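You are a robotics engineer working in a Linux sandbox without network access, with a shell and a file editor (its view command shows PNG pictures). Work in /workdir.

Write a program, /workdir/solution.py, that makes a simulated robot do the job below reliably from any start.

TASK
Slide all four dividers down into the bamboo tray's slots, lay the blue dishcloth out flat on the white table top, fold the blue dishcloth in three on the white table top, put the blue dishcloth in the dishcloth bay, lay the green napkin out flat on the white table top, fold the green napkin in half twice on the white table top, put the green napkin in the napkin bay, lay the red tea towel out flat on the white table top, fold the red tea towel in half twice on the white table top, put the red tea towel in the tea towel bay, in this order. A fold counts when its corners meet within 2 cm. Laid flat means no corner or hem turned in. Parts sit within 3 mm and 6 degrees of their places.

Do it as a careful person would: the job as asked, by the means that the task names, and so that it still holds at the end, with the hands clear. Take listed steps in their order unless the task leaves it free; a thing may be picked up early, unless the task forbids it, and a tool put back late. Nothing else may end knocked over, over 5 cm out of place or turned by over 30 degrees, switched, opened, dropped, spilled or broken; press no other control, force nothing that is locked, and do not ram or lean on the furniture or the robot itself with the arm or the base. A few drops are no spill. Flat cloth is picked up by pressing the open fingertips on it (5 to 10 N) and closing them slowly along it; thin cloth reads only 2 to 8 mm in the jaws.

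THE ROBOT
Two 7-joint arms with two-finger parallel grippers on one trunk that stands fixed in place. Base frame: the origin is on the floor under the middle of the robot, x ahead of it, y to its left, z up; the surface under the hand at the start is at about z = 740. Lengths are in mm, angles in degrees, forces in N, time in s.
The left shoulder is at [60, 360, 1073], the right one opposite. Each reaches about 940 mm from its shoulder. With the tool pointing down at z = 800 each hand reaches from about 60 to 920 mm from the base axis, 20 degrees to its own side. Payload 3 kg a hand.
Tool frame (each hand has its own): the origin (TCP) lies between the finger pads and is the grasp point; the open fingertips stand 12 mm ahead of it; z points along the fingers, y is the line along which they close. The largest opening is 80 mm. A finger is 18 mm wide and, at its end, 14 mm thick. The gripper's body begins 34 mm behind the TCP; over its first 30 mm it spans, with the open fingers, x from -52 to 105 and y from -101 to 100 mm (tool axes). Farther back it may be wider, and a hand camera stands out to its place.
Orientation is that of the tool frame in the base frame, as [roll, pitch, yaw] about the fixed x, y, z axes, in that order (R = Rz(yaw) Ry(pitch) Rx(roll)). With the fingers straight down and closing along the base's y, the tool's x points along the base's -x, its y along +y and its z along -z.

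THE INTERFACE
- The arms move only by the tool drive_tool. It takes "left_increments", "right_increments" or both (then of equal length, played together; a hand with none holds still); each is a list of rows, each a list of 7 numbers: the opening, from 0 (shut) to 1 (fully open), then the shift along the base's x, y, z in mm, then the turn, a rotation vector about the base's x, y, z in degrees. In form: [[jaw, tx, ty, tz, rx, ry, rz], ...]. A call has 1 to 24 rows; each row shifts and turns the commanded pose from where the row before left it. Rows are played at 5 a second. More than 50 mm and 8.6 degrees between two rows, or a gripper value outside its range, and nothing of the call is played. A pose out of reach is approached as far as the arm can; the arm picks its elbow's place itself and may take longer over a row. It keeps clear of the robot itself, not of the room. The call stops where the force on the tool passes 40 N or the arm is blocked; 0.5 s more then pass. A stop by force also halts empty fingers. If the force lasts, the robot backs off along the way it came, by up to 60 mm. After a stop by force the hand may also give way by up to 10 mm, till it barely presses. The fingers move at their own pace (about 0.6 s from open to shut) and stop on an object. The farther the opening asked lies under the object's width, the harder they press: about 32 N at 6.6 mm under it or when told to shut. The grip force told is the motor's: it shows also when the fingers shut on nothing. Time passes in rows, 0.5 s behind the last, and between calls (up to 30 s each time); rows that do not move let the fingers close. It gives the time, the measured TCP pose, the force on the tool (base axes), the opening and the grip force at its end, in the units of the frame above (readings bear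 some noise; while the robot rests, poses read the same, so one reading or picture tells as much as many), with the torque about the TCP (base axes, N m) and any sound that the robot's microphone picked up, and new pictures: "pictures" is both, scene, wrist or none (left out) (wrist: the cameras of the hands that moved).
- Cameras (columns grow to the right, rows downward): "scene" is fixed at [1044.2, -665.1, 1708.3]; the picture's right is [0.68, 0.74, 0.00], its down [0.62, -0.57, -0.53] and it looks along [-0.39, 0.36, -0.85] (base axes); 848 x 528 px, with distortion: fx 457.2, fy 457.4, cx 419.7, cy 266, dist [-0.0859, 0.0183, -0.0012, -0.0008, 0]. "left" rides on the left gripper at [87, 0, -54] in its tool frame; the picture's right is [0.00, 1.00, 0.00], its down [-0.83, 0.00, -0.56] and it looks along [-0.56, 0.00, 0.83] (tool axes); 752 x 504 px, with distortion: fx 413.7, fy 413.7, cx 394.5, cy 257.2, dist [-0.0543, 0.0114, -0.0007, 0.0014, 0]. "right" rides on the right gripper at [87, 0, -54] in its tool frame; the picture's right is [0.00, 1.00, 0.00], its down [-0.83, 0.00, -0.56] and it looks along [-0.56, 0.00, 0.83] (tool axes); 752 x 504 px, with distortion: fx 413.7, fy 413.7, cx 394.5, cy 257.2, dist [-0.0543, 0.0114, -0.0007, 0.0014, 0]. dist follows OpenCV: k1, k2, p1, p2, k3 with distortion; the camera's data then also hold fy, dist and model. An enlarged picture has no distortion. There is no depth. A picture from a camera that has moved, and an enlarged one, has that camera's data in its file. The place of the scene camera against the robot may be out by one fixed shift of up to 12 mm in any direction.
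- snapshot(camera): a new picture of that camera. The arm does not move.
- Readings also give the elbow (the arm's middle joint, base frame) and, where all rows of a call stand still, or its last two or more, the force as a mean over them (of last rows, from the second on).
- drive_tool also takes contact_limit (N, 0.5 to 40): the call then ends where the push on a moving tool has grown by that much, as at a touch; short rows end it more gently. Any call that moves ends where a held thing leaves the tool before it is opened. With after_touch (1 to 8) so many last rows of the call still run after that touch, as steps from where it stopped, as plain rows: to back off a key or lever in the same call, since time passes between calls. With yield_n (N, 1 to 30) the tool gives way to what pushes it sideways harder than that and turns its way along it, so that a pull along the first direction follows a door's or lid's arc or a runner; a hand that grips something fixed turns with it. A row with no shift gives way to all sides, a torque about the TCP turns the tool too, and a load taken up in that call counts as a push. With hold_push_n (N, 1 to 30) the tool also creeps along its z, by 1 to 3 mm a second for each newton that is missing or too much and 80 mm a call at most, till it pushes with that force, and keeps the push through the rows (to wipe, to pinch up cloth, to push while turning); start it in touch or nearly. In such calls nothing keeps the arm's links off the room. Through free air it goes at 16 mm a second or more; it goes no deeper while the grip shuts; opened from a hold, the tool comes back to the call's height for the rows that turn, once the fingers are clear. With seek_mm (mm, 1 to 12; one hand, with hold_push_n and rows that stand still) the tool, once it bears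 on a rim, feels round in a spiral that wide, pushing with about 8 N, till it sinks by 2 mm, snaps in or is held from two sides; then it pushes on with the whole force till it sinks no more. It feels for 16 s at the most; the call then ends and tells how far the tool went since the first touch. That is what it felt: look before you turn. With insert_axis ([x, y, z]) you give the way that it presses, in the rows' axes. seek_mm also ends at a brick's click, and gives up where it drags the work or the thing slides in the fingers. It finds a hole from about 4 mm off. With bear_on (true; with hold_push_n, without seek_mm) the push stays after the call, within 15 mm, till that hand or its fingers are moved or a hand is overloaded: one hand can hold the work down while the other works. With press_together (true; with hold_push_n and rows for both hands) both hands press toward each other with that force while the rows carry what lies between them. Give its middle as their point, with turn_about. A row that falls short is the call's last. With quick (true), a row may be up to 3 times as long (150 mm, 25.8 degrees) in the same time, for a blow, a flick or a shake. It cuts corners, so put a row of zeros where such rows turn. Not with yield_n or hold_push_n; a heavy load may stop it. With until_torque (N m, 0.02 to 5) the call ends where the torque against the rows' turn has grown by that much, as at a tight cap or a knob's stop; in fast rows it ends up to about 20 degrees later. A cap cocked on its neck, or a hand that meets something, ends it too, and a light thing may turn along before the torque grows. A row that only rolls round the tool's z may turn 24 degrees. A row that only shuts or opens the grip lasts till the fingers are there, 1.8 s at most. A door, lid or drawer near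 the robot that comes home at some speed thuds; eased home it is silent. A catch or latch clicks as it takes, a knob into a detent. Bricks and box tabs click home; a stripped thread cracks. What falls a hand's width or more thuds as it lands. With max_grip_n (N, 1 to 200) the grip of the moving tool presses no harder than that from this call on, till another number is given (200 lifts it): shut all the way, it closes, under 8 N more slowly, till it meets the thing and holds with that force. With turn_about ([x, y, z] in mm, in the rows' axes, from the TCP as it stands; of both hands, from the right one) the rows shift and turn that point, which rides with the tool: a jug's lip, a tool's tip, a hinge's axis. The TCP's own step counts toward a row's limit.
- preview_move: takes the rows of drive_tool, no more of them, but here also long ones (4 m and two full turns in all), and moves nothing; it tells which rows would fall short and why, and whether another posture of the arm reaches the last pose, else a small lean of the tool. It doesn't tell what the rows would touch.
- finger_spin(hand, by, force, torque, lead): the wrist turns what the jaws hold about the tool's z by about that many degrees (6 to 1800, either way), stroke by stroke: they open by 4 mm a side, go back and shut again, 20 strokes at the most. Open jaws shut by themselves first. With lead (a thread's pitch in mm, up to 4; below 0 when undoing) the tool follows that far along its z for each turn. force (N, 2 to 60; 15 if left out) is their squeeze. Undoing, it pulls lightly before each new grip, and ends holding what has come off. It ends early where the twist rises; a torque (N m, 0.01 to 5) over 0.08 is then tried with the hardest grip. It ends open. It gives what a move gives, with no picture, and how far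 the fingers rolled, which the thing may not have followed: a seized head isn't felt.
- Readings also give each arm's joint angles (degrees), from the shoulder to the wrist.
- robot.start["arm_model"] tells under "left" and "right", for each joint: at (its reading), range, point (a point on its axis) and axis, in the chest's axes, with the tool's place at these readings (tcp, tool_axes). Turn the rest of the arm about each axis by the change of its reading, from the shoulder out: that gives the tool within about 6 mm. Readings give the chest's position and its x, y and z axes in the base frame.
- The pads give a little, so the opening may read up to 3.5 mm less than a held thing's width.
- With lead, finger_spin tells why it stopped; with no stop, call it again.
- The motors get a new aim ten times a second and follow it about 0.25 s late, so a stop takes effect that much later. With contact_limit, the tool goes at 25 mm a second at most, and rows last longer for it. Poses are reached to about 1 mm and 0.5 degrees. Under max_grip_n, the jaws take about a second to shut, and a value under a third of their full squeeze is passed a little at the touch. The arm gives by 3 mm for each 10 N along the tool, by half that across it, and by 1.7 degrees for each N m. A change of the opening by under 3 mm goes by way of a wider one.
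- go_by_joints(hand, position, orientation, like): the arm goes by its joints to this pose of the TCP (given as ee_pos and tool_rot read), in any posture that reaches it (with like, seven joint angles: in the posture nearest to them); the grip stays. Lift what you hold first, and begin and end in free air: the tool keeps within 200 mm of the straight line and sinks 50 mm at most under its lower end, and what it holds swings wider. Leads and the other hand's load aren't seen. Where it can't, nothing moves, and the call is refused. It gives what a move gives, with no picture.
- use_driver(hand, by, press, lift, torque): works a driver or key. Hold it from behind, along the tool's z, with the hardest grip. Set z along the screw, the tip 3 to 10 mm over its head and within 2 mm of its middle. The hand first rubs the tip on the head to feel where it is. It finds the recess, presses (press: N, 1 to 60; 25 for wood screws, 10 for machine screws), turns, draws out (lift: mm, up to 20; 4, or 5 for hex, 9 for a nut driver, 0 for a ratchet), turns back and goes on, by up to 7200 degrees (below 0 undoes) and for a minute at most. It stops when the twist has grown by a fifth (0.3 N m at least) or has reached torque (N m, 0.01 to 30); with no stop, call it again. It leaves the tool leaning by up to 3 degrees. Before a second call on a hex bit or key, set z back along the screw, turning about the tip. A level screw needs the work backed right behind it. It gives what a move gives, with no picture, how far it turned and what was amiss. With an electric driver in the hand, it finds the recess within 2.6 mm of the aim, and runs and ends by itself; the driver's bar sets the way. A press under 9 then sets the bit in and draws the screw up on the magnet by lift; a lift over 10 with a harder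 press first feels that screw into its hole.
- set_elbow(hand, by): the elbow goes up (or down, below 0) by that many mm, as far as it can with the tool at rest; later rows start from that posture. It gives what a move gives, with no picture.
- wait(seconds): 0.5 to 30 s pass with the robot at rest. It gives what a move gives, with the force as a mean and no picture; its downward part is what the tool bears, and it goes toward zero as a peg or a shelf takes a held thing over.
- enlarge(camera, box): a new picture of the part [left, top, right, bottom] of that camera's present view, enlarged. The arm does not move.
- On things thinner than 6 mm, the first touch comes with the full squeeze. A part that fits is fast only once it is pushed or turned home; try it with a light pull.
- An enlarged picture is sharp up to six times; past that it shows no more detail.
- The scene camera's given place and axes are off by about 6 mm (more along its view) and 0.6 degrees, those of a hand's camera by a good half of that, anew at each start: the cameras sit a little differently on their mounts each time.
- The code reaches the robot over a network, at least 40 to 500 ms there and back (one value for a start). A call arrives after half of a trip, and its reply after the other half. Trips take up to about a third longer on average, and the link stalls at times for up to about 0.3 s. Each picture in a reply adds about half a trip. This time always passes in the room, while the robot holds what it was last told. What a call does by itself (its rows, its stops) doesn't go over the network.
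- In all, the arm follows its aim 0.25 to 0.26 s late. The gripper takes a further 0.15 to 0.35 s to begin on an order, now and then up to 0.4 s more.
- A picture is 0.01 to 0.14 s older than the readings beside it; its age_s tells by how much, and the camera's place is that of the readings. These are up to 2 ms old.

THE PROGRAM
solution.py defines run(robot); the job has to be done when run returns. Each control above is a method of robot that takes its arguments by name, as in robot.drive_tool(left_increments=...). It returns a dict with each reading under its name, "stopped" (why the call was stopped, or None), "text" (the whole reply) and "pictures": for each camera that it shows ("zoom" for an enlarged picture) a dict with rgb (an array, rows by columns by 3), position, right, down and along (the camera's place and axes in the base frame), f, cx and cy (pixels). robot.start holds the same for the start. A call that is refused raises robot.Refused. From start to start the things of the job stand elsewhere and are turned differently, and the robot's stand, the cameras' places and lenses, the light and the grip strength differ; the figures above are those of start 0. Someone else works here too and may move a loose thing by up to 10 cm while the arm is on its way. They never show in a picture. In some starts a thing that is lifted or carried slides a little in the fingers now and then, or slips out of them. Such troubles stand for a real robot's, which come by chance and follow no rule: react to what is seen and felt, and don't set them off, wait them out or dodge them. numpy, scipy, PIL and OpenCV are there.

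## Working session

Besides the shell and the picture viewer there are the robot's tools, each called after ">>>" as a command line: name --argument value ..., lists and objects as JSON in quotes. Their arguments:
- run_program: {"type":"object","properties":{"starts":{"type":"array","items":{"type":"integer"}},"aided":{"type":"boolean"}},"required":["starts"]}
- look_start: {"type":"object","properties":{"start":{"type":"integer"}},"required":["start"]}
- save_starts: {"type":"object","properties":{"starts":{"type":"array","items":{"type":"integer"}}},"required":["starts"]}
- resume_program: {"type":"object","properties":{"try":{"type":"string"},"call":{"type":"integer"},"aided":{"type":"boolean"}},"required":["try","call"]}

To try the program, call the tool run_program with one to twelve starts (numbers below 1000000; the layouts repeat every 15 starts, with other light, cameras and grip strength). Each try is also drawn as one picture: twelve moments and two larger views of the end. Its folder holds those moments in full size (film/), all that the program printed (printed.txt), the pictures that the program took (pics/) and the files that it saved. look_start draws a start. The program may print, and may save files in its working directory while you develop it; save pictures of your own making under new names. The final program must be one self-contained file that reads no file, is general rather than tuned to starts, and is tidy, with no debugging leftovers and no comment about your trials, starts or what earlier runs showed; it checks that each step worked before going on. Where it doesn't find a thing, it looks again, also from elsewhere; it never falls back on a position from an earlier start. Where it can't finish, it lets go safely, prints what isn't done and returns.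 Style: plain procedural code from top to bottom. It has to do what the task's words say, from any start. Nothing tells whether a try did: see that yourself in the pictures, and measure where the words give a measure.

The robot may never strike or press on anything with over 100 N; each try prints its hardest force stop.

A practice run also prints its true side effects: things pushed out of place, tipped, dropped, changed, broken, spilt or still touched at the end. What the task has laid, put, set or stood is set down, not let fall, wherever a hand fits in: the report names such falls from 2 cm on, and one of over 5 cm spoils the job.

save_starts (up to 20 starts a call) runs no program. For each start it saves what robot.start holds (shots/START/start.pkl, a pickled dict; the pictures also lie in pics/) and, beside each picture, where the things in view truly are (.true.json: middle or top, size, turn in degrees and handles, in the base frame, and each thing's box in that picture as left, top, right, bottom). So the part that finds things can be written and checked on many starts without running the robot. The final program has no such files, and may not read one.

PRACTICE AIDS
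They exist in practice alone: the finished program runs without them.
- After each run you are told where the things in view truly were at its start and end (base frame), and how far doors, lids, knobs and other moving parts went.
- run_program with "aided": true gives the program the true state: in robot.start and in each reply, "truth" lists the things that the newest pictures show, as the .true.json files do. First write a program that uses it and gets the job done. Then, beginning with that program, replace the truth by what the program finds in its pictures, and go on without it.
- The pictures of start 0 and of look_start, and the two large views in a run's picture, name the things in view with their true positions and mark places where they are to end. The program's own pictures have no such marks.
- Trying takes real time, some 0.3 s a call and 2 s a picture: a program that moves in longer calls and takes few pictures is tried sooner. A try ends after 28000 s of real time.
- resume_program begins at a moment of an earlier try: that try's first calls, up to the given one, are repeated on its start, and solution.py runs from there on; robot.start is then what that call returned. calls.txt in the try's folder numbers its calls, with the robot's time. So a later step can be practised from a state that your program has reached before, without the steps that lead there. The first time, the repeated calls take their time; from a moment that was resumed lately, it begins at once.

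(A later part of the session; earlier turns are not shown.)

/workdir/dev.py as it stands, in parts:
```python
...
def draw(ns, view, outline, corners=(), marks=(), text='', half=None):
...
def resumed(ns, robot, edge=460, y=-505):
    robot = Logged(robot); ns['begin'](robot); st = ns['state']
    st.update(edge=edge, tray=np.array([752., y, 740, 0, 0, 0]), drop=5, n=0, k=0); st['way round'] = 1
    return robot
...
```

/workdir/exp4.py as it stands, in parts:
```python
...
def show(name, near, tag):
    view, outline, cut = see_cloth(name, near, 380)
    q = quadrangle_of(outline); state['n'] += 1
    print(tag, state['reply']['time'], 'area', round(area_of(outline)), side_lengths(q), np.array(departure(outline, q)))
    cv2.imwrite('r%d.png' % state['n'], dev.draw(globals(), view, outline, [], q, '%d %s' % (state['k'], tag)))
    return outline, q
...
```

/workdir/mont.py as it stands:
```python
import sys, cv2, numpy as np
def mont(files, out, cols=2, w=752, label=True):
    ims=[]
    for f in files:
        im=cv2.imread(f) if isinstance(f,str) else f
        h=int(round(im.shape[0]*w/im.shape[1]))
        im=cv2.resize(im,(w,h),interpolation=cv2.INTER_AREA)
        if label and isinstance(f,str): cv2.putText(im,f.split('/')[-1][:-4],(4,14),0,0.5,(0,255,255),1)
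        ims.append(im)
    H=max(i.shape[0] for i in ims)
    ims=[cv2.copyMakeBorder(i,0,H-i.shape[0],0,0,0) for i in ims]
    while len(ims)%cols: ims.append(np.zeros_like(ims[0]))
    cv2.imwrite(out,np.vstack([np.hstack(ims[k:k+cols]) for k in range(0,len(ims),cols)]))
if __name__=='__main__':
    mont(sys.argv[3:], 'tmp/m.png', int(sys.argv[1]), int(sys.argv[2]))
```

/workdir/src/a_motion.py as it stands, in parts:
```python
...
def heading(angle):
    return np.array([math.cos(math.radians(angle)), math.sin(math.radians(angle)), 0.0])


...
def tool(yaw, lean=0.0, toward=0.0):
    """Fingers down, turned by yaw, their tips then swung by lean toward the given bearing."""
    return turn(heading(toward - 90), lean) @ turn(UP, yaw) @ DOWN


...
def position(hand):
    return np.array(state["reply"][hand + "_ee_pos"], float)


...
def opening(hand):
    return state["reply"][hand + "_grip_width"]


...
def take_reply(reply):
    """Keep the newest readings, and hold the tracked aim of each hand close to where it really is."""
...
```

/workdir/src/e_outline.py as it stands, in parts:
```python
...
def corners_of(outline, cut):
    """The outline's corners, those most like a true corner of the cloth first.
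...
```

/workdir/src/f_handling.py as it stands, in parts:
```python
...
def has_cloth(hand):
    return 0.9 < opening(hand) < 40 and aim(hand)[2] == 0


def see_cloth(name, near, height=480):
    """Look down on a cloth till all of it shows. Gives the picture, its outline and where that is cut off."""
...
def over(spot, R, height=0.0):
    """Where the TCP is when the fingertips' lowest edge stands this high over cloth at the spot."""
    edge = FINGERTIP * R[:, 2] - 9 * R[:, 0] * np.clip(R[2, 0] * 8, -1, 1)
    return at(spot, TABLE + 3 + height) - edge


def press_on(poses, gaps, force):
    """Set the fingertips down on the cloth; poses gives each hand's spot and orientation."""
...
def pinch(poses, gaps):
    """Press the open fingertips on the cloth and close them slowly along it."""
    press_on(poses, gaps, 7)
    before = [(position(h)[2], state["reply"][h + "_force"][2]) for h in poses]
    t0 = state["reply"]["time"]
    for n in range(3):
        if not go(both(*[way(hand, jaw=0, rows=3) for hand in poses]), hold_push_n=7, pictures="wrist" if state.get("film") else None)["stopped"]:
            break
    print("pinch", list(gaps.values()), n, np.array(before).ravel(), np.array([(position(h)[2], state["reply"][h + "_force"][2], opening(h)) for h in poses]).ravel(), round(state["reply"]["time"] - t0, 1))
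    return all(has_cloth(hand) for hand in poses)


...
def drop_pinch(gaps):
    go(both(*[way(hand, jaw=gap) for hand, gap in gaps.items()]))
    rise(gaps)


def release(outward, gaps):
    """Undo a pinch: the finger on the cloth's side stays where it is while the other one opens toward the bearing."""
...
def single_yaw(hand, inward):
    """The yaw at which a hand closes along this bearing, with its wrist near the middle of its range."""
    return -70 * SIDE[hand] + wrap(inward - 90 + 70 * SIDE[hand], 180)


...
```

View /workdir/tmp/m.png

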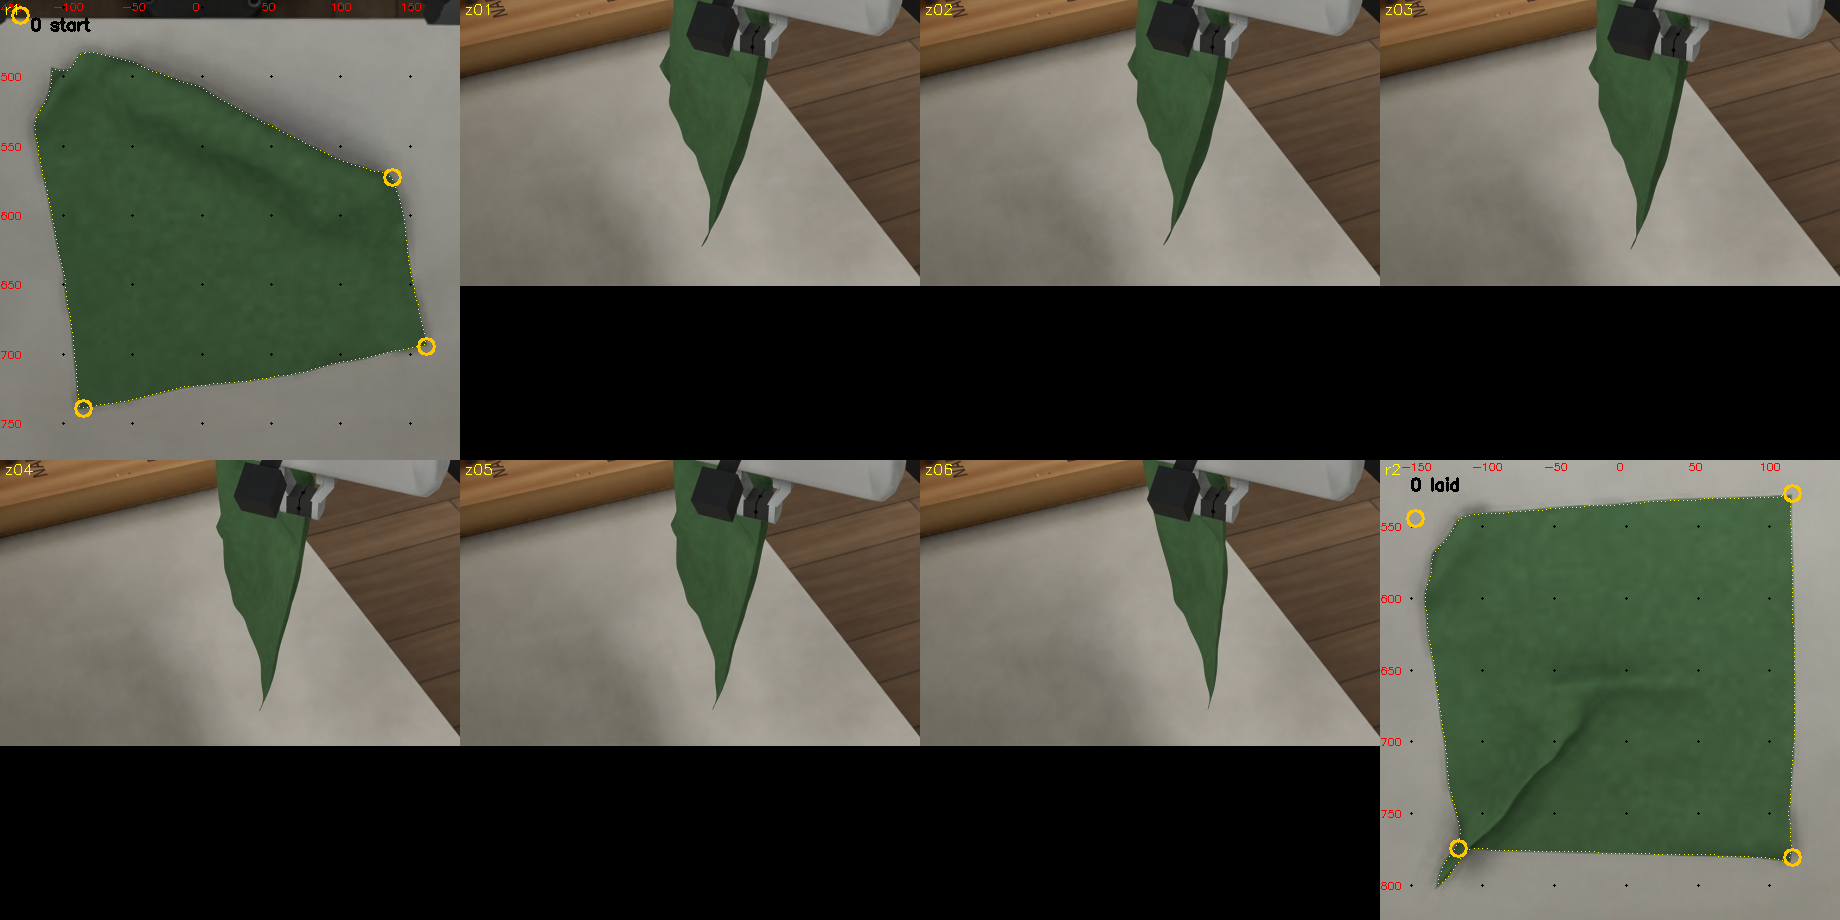

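```bash
cd /workdir; cat > res2.py <<'EOF'
exec(open('/workdir/exp4.py').read().split('def run(')[0])
def closeup(hand, target, yaw, tag, dist=150, tilt=45):
    R = tool(yaw, tilt - CAMERA_PITCH, yaw)
    along = R @ np.array([-0.5635, 0, 0.826])
    eye = np.array(target, float) - dist * along
    p = eye - R @ CAMERA_IN_TOOL
    go(way(hand, at(position(hand), 900), speed=400), way(hand, at(p, 900), R, 80, speed=400), way(hand, p, speed=200), pictures='wrist')
    cv2.imwrite(tag + '.png', state['reply']['pictures'][hand]['rgb'][..., ::-1])
def run(robot):
    robot = dev.resumed(globals(), robot); name = 'green napkin'
    closeup('right', [560, -125, 742], 90, 'c1', 170)
    closeup('right', [560, -125, 742], 20, 'c2', 170)
    closeup('right', [780, -120, 742], 90, 'c3', 170)
    closeup('right', [780, -120, 742], 20, 'c4', 170)
    hand = 'left'
    print(state['reply']['left_joint angles'])
    r = robot.go_by_joints(hand='left', position=[560, 330, 1000], orientation=[180, 0, 180], like=[0, 10, 0, 110, 0, 60, 0])
    print(r['left_joint angles'], r['time'], r['text'])
EOF
cp res2.py solution.py
```

```text
(no output)
```

>>> resume_program --try "runs/016_start82" --call 56

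```text
start 82: the program ran to its end; ended at 170 s after 5 calls; force stops 2, the hardest at 40 N; side effects: none; picture: runs/017_start82/film.png
truly, at the start (base frame, mm): tray divider middle [542.0, -163.0, 760.0], turned -100.0 degrees; tray divider middle [637.0, -81.0, 760.0], turned -93.0 degrees; tray divider middle [835.0, -141.0, 760.0], turned -89.0 degrees; tray divider middle [715.0, -115.0, 760.0], turned -91.0 degrees; blue dishcloth middle [554.0, 134.0, 755.0]; white table top top [820.0, -150.0, 740.0], turned -90.0 degrees; dishcloth bay top [575.0, -505.0, 745.0], turned -90.0 degrees; green napkin middle [803.0, 166.0, 759.0]; napkin bay top [725.0, -505.0, 745.0], turned -90.0 degrees; red tea towel middle [648.0, 387.0, 761.0]; tea towel bay top [902.0, -505.0, 745.0], turned -90.0 degrees; bamboo drawer tray middle [752.0, -505.0, 763.0], turned -90.0 degrees
truly, at the end (base frame, mm): tray divider middle [565.0, -718.0, 772.0], turned 178.0 degrees; tray divider middle [573.0, -695.0, 771.0], turned 178.0 degrees; blue dishcloth middle [795.0, -543.0, 770.0]; white table top top [820.0, -150.0, 740.0], turned -90.0 degrees; green napkin middle [664.0, -6.0, 742.0]; red tea towel middle [648.0, 387.0, 761.0]; tea towel bay top [902.0, -505.0, 745.0], turned -90.0 degrees; bamboo drawer tray middle [752.0, -505.0, 763.0], turned -90.0 degrees
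```

```bash
cd /workdir; tail -5 runs/016_start82/calls.txt | cut -c1-200
```

```text
52 141.5 s enlarge
53 146.3 s drive_tool
54 150.5 s drive_tool
55 151.8 s drive_tool
56 154.9 s drive_tool
```

```bash
cd /workdir; cat runs/017_start82/notes.txt | cut -c1-300; python3 mont.py 2 752 runs/017_start82/c?.png
```

```text
[4] [57.6, -69.3, -59.9, 145.4, -54.0, 88.6, 27.8]
[5] [4.2, -2.9, -0.6, 133.2, -0.3, 49.6, 3.7] 169.8 time: 169.8
left_ee_pos: [560.0, 329.5, 1000.1]
left_tool_rot: [179.8, 0.0, 179.9]
left_force: [-0.5, -0.8, 0.4]
left_torque: [-0.03, -0.01, -0.01]
left_grip_width: 57.7
left_finger_force: 0.0
left_joint angles: [4.2, -2.9, -0.6, 133.2, -0.3, 49.6, 3.7]
left_elbow: [126.5, 355.2, 1395.4]
right_ee_pos: [759.0, -126.6, 822.2]
right_tool_rot: [-179.8, 10.6, -159.8]
right_force: [0.3, 0.3, -0.5]
right_torque: [0.0, 0.02, 0.03]
right_grip_width: 78.1
right_finger_force: 0.2
right_joint angles: [29.4, 47.8, -12.8, 88.9, 16.0, 34.4, -11.0]
right_elbow: [318.5, -234.4, 1228.3]
chest position: [0.2, 0.0, 1072.9]
chest axes: [[1.0, -0.0001, 0.0], [0.0001, 1.0, 0.0], [0.0, 0.0, 1.0]]
stops so far: 3, the hardest at 40 N
```

View /workdir/tmp/m.png

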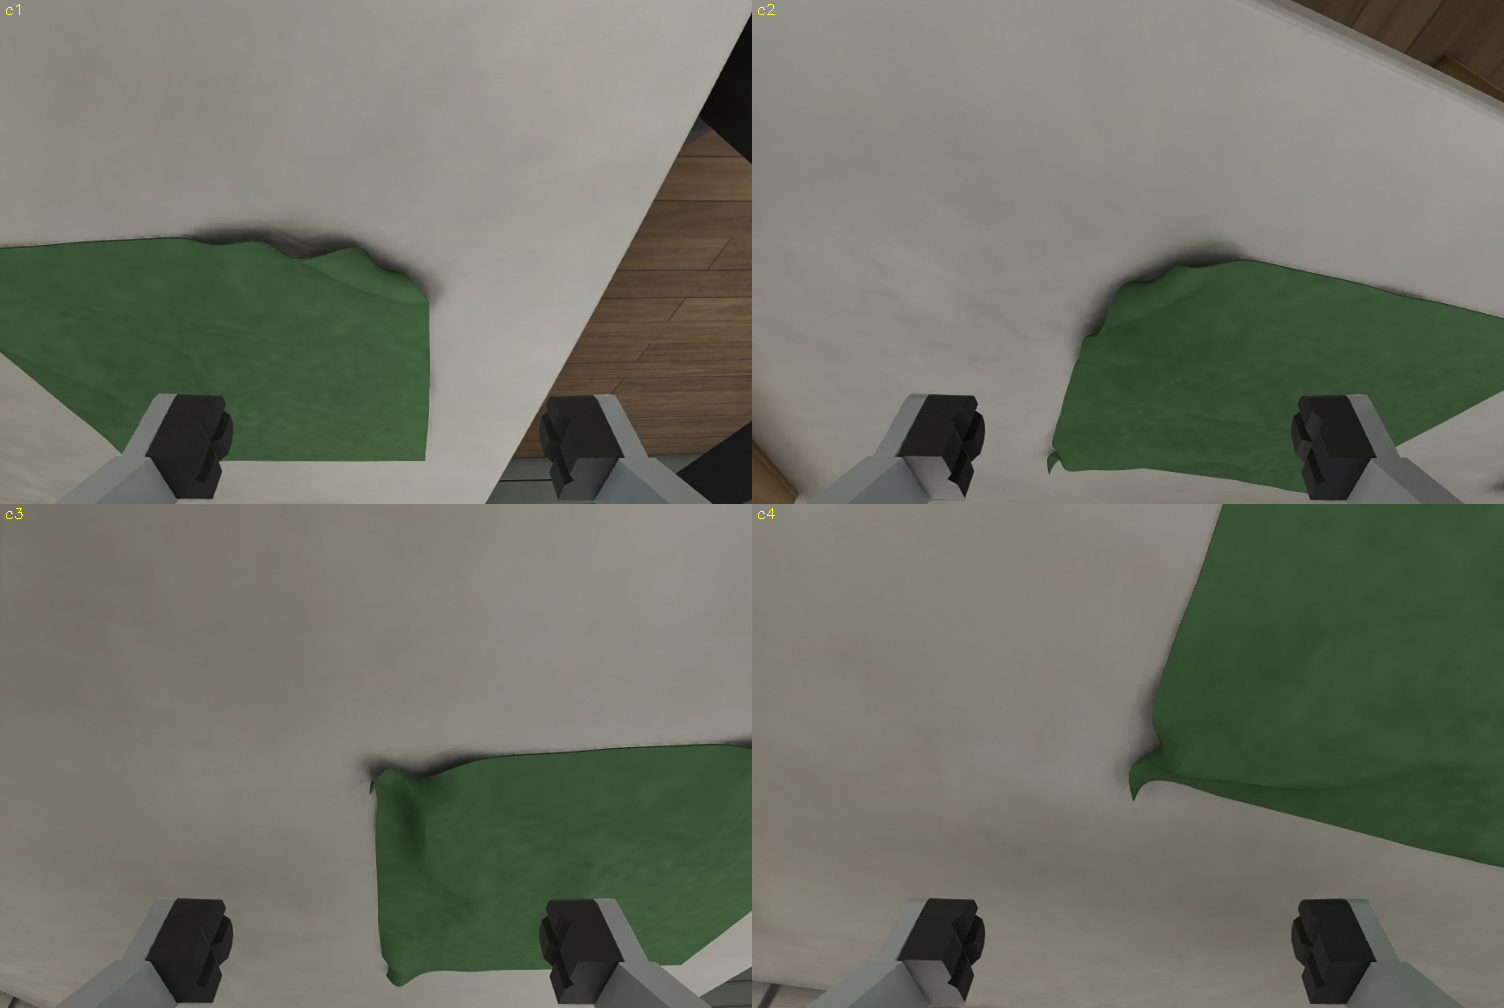

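```bash
cd /workdir; python3 - <<'EOF'
import re
s=open('src/f_handling.py').read()
s=s.replace('''    return 0.9 < opening(hand) < 40 and aim(hand)[2] == 0
''','''    bite = state["bite"]
    return aim(hand)[2] == bite and bite + 0.4 + 0.5 * (bite == 0) < opening(hand) < 40
''')
s=s.replace('''way(hand, jaw=0, rows=3) for hand in poses]), hold_push_n=7,''','''way(hand, jaw=state["bite"], rows=3) for hand in poses]), hold_push_n=state["press"],''')
s=s.replace('''    press_on(poses, gaps, 7)
''','''    press_on(poses, gaps, state["press"])
''')
s=s.replace('''state["reply"][h + "_force"][2], opening(h)) for h in poses]).ravel(), round''','''state["reply"][h + "_force"][2], opening(h), state["reply"][h + "_finger_force"]) for h in poses]).ravel(), round''')
open('src/f_handling.py','w').write(s)
s=open('dev.py').read()
s=s.replace("drop=5, n=0, k=0)","drop=5, n=0, k=0, bite=0, press=7)")
open('dev.py','w').write(s)
EOF
cat > res3.py <<'EOF'
exec(open('/workdir/res2.py').read().split('def run(')[0])
def run(robot):
    robot = dev.resumed(globals(), robot); name = 'green napkin'
    r = robot.go_by_joints(hand='left', position=[560, 330, 1000], orientation=[180, 0, 180], like=[0, 10, 0, 110, 0, 60, 0]); take_reply(r)
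    for n, (bite, press, style) in enumerate([(2.5, 5, 'astride'), (2.5, 5, 'hem'), (1.5, 5, 'astride'), (1.5, 5, 'diagonal'), (2.0, 5, 'diagonal'), (2.0, 5, 'astride')]):
        state.update(bite=bite, press=press)
        view, outline, cut = see_cloth(name, np.array([650, 20, TABLE]), 380)
        cs = corners_of(outline, cut)
        guess = [530, 120] if n % 2 == 0 else [780, 120]
        c = min(cs, key=lambda c: np.linalg.norm(c['tip'][:2] - guess))
        cv2.imwrite('r%d.png' % n, dev.draw(globals(), view, outline, cs, [c['tip']], '%s %s' % (bite, style)))
        u = heading(c['inward'])
        if style == 'astride': spot, a, gap = c['tip'] + 15 * u, c['inward'] + 90, 58
        elif style == 'diagonal': spot, a, gap = c['tip'] + 32 * u, c['inward'], 42
        else: spot, a, gap = c['tip'] + 28 * heading(c['inward'] + 45) + 11 * heading(c['inward'] - 45), c['inward'] + 45, 42
        R = tool(single_yaw('left', a))
        print(bite, press, style, pinch({'left': (spot, R)}, {'left': gap}))
        go(way('left', over(spot + 25 * u, R, 70), speed=120), way('left', rows=2), pictures='wrist')
        cv2.imwrite('h%d.png' % n, state['reply']['pictures']['left']['rgb'][..., ::-1])
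        print('lifted', opening('left'), state['reply']['left_finger_force'])
        go(way('left', over(spot + 10 * u, R, 30), speed=120), way('left', over(spot - 4 * u, R, 5), speed=120))
        if style == 'astride': drop_pinch({'left': gap})
        else: release({'left': a + 180}, {'left': gap})
    show(name, np.array([650, 20, TABLE]), 'end')
    import os; os.rename('r1.png', 'r9.png') if False else None
EOF
sed -i "s/cv2.imwrite('r%d.png' % n, dev.draw/cv2.imwrite('a%d.png' % n, dev.draw/" res3.py; cp res3.py solution.py
```

```text
(no output)
```

>>> resume_program --try "runs/016_start82" --call 56

```text
start 82: the program crashed; ended at 154 s after 0 calls; force stops 0; side effects: none; picture: runs/018_start82/film.png
truly, at the start (base frame, mm): tray divider middle [542.0, -163.0, 760.0], turned -100.0 degrees; tray divider middle [637.0, -81.0, 760.0], turned -93.0 degrees; tray divider middle [835.0, -141.0, 760.0], turned -89.0 degrees; tray divider middle [715.0, -115.0, 760.0], turned -91.0 degrees; blue dishcloth middle [554.0, 134.0, 755.0]; white table top top [820.0, -150.0, 740.0], turned -90.0 degrees; dishcloth bay top [575.0, -505.0, 745.0], turned -90.0 degrees; green napkin middle [803.0, 166.0, 759.0]; napkin bay top [725.0, -505.0, 745.0], turned -90.0 degrees; red tea towel middle [648.0, 387.0, 761.0]; tea towel bay top [902.0, -505.0, 745.0], turned -90.0 degrees; bamboo drawer tray middle [752.0, -505.0, 763.0], turned -90.0 degrees
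truly, at the end (base frame, mm): tray divider middle [565.0, -718.0, 772.0], turned 178.0 degrees; tray divider middle [573.0, -695.0, 771.0], turned 178.0 degrees; tray divider middle [575.0, -674.0, 761.0], turned 179.0 degrees; blue dishcloth middle [795.0, -543.0, 770.0]; white table top top [820.0, -150.0, 740.0], turned -90.0 degrees; dishcloth bay top [576.0, -505.0, 745.0], turned -90.0 degrees; green napkin middle [664.0, -6.0, 742.0]; napkin bay top [726.0, -505.0, 745.0], turned -90.0 degrees; red tea towel middle [648.0, 387.0, 761.0]; tea towel bay top [902.0, -505.0, 745.0], turned -90.0 degrees
Traceback (most recent call last):
  File "solution.py", line 1, in <module>
    exec(open('/workdir/res2.py').read().split('def run(')[0])
    ~~~~^^^^^^^^^^^^^^^^^^^^^^^^^^^^^^^^^^^^^^^^^^^^^^^^^^^^^^
  File "<string>", line 1
    exec(open('/workdir/exp4.py').read().split('
                                               ^
SyntaxError: unterminated string literal (detected at line 1)
```

```bash
cd /workdir; cat runs/018_start82/notes.txt | cut -c1-300; python3 mont.py 4 460 runs/018_start82/a?.png runs/018_start82/r1.png runs/018_start82/h?.png
```

```text
cat: runs/018_start82/notes.txt: No such file or directory
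[ WARN:0@0.018] global loadsave.cpp:275 findDecoder imread_('runs/018_start82/a?.png'): can't open/read file: check file path/integrity
Traceback (most recent call last):
  File "/workdir/mont.py", line 15, in <module>
    mont(sys.argv[3:], 'tmp/m.png', int(sys.argv[1]), int(sys.argv[2]))
    ~~~~^^^^^^^^^^^^^^^^^^^^^^^^^^^^^^^^^^^^^^^^^^^^^^^^^^^^^^^^^^^^^^^
  File "/workdir/mont.py", line 6, in mont
    h=int(round(im.shape[0]*w/im.shape[1]))
                ^^^^^^^^
AttributeError: 'NoneType' object has no attribute 'shape'
```

View /workdir/tmp/m.png

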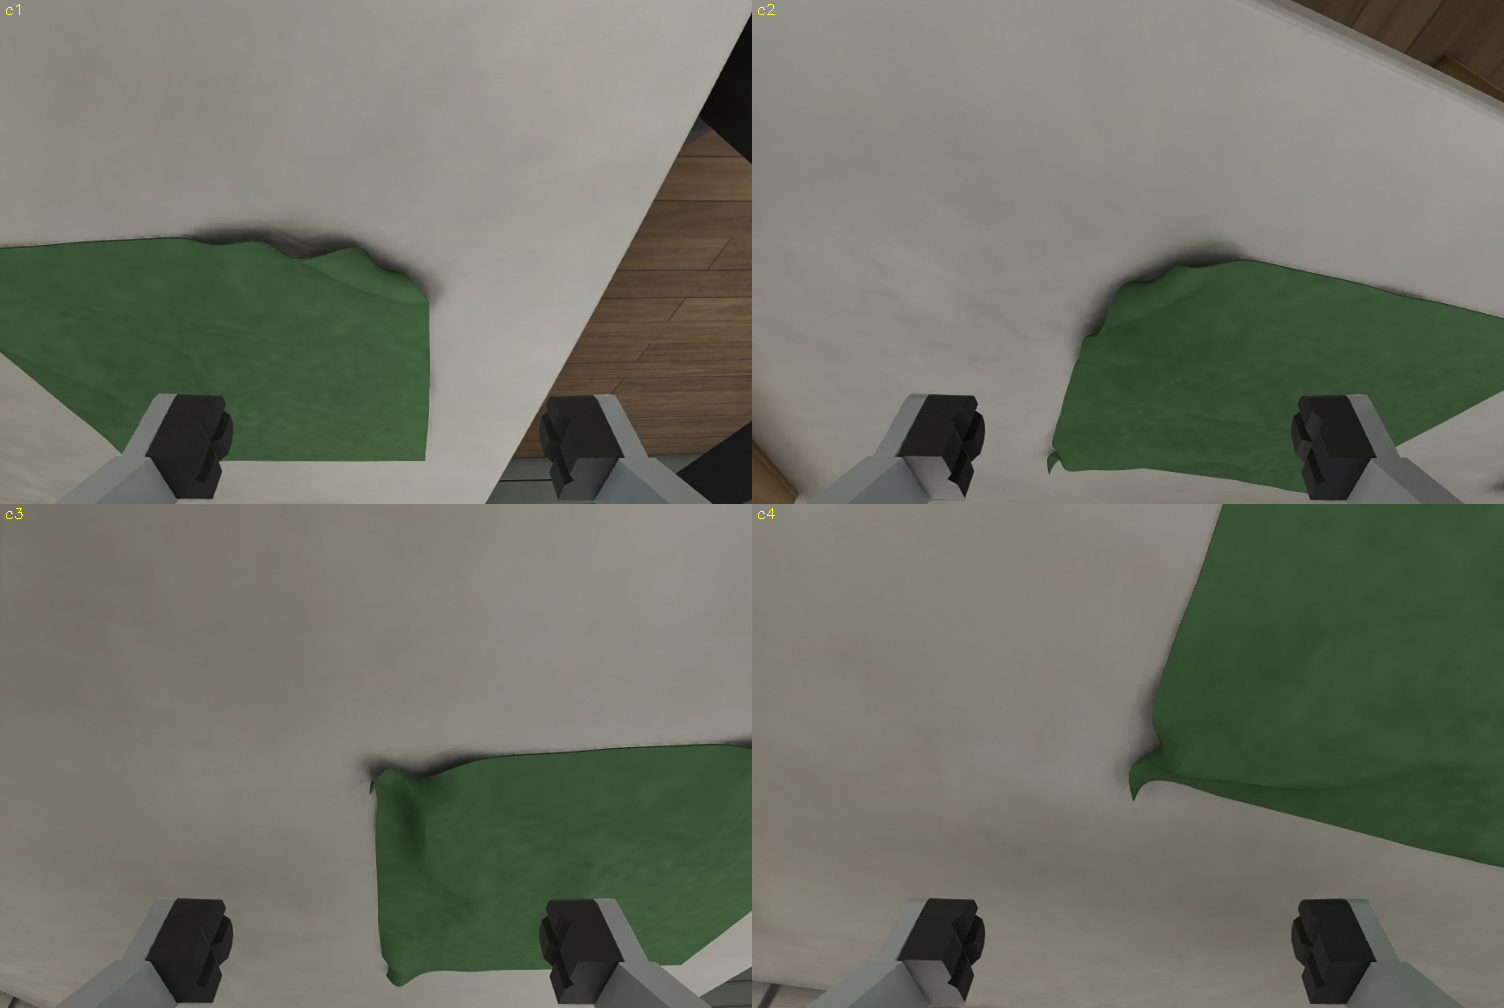

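```bash
cd /workdir; python3 - <<'EOF'
s=open('exp4.py').read().split('def run(')[0]
s+=open('res2.py').read().split('\n',1)[1].split('def run(')[0]
s+=open('res1.py').read().split('\n',1)[1].split('def run(')[0]
open('head.py','w').write(s)
r=open('res3.py').read().split('\n',1)[1]
open('res3.py','w').write("exec(open('/workdir/head.py').read())\n"+r)
EOF
cp res3.py solution.py; mkdir -p tmp/x; cd tmp/x; python3 -c "exec(open('/workdir/solution.py').read())" && echo ok
```

```text
ok
```

>>> resume_program --try "runs/016_start82" --call 56

```text
start 82: the program ran to its end; ended at 285 s after 58 calls; force stops 1, the hardest at 40 N; side effects: none; picture: runs/019_start82/film.png
truly, at the start (base frame, mm): tray divider middle [542.0, -163.0, 760.0], turned -100.0 degrees; tray divider middle [637.0, -81.0, 760.0], turned -93.0 degrees; tray divider middle [835.0, -141.0, 760.0], turned -89.0 degrees; tray divider middle [715.0, -115.0, 760.0], turned -91.0 degrees; blue dishcloth middle [554.0, 134.0, 755.0]; white table top top [820.0, -150.0, 740.0], turned -90.0 degrees; dishcloth bay top [575.0, -505.0, 745.0], turned -90.0 degrees; green napkin middle [803.0, 166.0, 759.0]; napkin bay top [725.0, -505.0, 745.0], turned -90.0 degrees; red tea towel middle [648.0, 387.0, 761.0]; tea towel bay top [902.0, -505.0, 745.0], turned -90.0 degrees; bamboo drawer tray middle [752.0, -505.0, 763.0], turned -90.0 degrees
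truly, at the end (base frame, mm): tray divider middle [562.0, -712.0, 746.0], turned 177.0 degrees; tray divider middle [565.0, -718.0, 772.0], turned 178.0 degrees; tray divider middle [573.0, -695.0, 771.0], turned 178.0 degrees; tray divider middle [575.0, -674.0, 761.0], turned 179.0 degrees; blue dishcloth middle [795.0, -543.0, 770.0]; white table top top [820.0, -150.0, 740.0], turned -90.0 degrees; dishcloth bay top [576.0, -505.0, 745.0], turned -90.0 degrees; green napkin middle [658.0, 52.0, 742.0]; napkin bay top [726.0, -505.0, 745.0], turned -90.0 degrees; red tea towel middle [648.0, 387.0, 761.0]; tea towel bay top [902.0, -505.0, 745.0], turned -90.0 degrees; bamboo drawer tray middle [752.0, -505.0, 763.0], turned -90.0 degrees
```

```bash
cd /workdir; R=$(ls -d runs/* | tail -1); cat $R/notes.txt | cut -c1-300; rm -f tmp/m.png; python3 mont.py 4 460 $R/a?.png $R/r1.png $R/h?.png
```

```text
[7] pinch [58] 0 [753.3   3.9] [753.3   4.6   2.8   0.7] 4.2
[7] 2.5 5 astride False
[8] lifted 2.7 1.1
[16] pinch [42] 0 [753.5   4.4] [753.7   5.6   2.9   1.6] 2.9
[16] 2.5 5 hem False
[17] lifted 2.8 0.4
[25] pinch [58] 0 [753.2   4.1] [752.3   6.3   2.   15.6] 7.1
[25] 1.5 5 astride True
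[26] lifted 2.0 15.8
[34] pinch [42] 0 [753.7   4.9] [753.7   4.7   2.3  30.3] 2.9
[34] 1.5 5 diagonal True
[35] lifted 2.3 30.1
[43] pinch [42] 0 [753.7   6.1] [753.8   6.4   2.4   3.1] 2.8
[43] 2.0 5 diagonal False
[44] lifted 2.3 2.9
[53] pinch [58] 1 [752.4   4.6] [752.3   4.2   2.    2.8] 3.4
[53] 2.0 5 astride False
[54] lifted 2.0 2.1
[58] end 284.5 area 61713 [256.39 251.67 241.98 252.91] [17.14 25.88]
```

View /workdir/tmp/m.png

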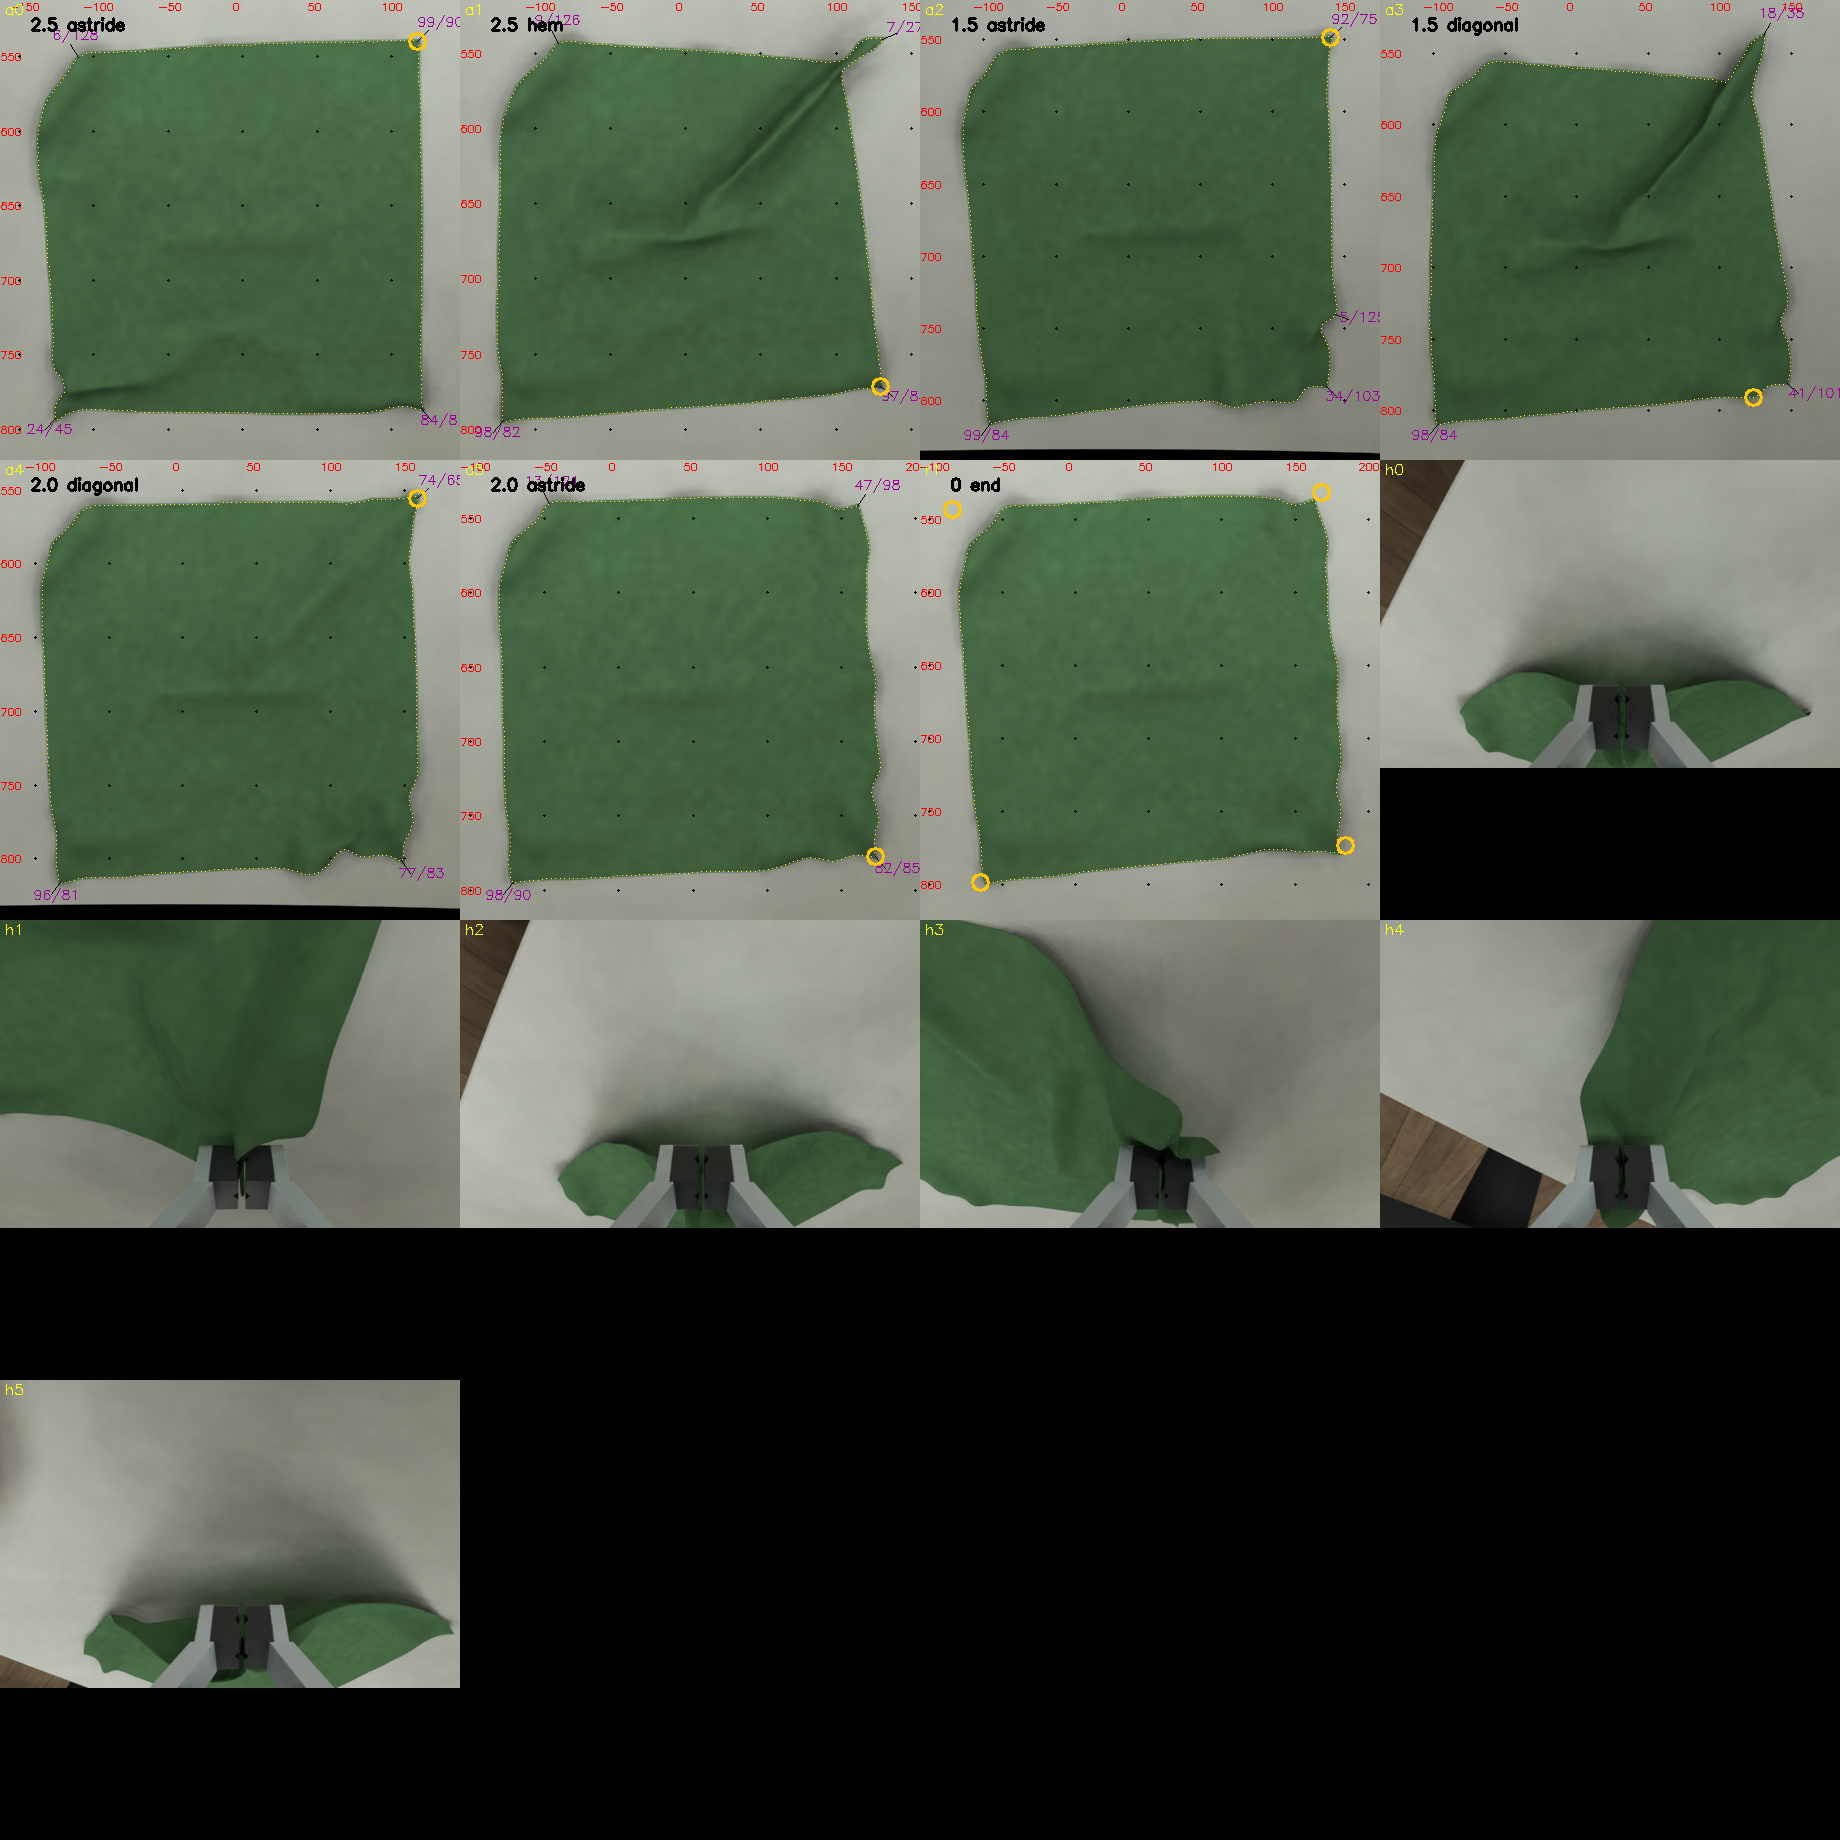

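```bash
cd /workdir; cat runs/015_start83/notes.txt | cut -c1-200 | head -40; ls runs/015_start83 runs/015_start83/pics | head -80; python3 mont.py 4 460 runs/015_start83/r?.png
```

```text
[5] calibrated [ 751.02 -555.25  740.     -0.13    0.      0.  ] 437 [-0.85 -2.43 -5.52 -0.19  0.21 -0.19] [np.float32(0.29144278), np.float32(0.0071749454)] 460.0
[15] short [471. 396. 320. 244. 169.  93.  19.] 3
[21] short [620. 536. 452. 368. 284. 200. 116.  32.  53.] 3
[22] short [35.  8. 49.] 2
[24] short [ 27.  58.  90. 121.] 3
[25] short [  8.  21.  37.  52.  68.  84. 100. 115.] 2
[27] short [23. 49. 74.] 3
[28] short [11. 23. 35. 48. 61. 73.] 2
[29] left 210 [-1.82 -8.54  4.68 -1.1   0.81  0.2 ]
[31] short [221. 195. 178. 172. 130.  87.  45.   3.  40.  55.  85. 119. 155. 155.  85.  40.] 3
[32] short [  3.  18.  39.  54.  84. 119. 155. 155. 119.  84.  54.  39.] 2
[35] red tea towel variant 3 93.0
[36] round 0 96.8 share 0.181 [102.21 246.29  78.15 186.64] [15.86 13.83]
[40] pinch [42] 0 [758.1   5.5] [757.6   5.9   4.1] 2.3
[41] hung 4.1 None
[45] round 1 120.7 share 0.382 [362.27 166.96 380.34  68.6 ] [27.54 51.15]
[45] grip 1 [ 2. 52.] 22
[49] pinch [np.int64(42), np.int64(42)] 0 [754.3   7.8 754.9   6. ] [754.4   8.2   2.9 755.2   6.3   4.5] 2.5
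[51] stretched 308 337 [(2.9, -2.5), (4.2, 3.0)] stopped in row 6 (right hand): the force on the tool changed
[52] laid [2.9, 4.3] None
[55] round 2 144.9 share 0.46 [213.51 418.59 213.51 418.59] [105.77 157.88]
[55] grip -1 [26.  1.] 26
[59] pinch [42, 42] 0 [754.3   8.  753.9   6.6] [754.9   7.4   7.9 753.9   6.7   2.7] 6.8
[61] stretched 226 236 [(1.9, -1.1), (2.7, 1.6)] stopped in row 4 (left hand): the force on the tool changed 
[62] short [395. 406. 419. 432. 432. 432. 432. 392. 353. 314. 274. 235. 196. 157. 117.  78.  39.   8.  23.  39.  55.  71.] 3
[63] short [ 6. 21. 37. 53. 69.] 2
[64] laid [1.9, 2.7] None
[65] short [ 4.  4.  8. 12. 15. 15. 15.] 3
[68] round 3 177.2 share 0.846 [330.39 249.84 307.61 263.55] [21.24  7.96]
[68] grip 1 [ 0. 25.] 19
[73] drawn [(np.float64(754.0), [1.2, 0.7, 5.7]), (np.float64(754.2), [1.2, 0.2, 3.8])] None
[75] round 4 191.6 share 0.993 [370.97 262.45 369.31 256.74] [13.62  3.57]
[75] grip 1 [ 3. 53.] 24
[79] pinch [42, 42] 0 [753.7   7.2 753.8   7.1] [753.8   6.    2.8 754.1   7.3   1.6] 2.5
[81] stretched 305 321 [(2.6, -3.0), (1.6, 3.4)] stopped in row 5 (right hand): the force on the tool changed
[82] laid [2.6, 1.6] None
[85] round 5 218.1 share 0.649 [366.3  267.53 366.3  267.53] [123.38 171.16]
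[89] pinch [42] 0 [753.9   8. ] [754.    6.6   0. ] 2.7
[92] round 6 235.3 share 0.661 [371.61 268.2  371.61 268.2 ] [121.67 172.81]
[92] grip 1 [ 3. 53.] 28
runs/015_start83:
calls.log
calls.txt
film
film.png
notes.txt
pics
printed.txt
r1.png
r10.png
r2.png
r3.png
r4.png
r5.png
r6.png
r7.png
r8.png
r9.png
solution.py

runs/015_start83/pics:
000_left.json
000_left.png
000_right.json
000_right.png
000_scene.json
000_scene.png
001_left.json
001_left.png
001_right.json
001_right.png
002_right.json
002_right.png
004_right.json
004_right.png
005_right.json
005_right.png
006_right.json
006_right.png
008_right.json
008_right.png
021_right.json
021_right.png
022_right.json
022_right.png
027_right.json
027_right.png
029_left.json
029_left.png
031_left.json
031_left.png
032_left.json
032_left.png
033_left.json
033_left.png
034_left.json
034_left.png
036_left.json
036_left.png
037_left.json
037_left.png
038_left.json
038_left.png
039_left.json
039_left.png
050_left.json
050_left.png
050_right.json
050_right.png
062_left.json
062_left.png
062_right.json
062_right.png
075_left.json
075_left.png
075_right.json
075_right.png
091_left.json
091_left.png
091_right.json
```

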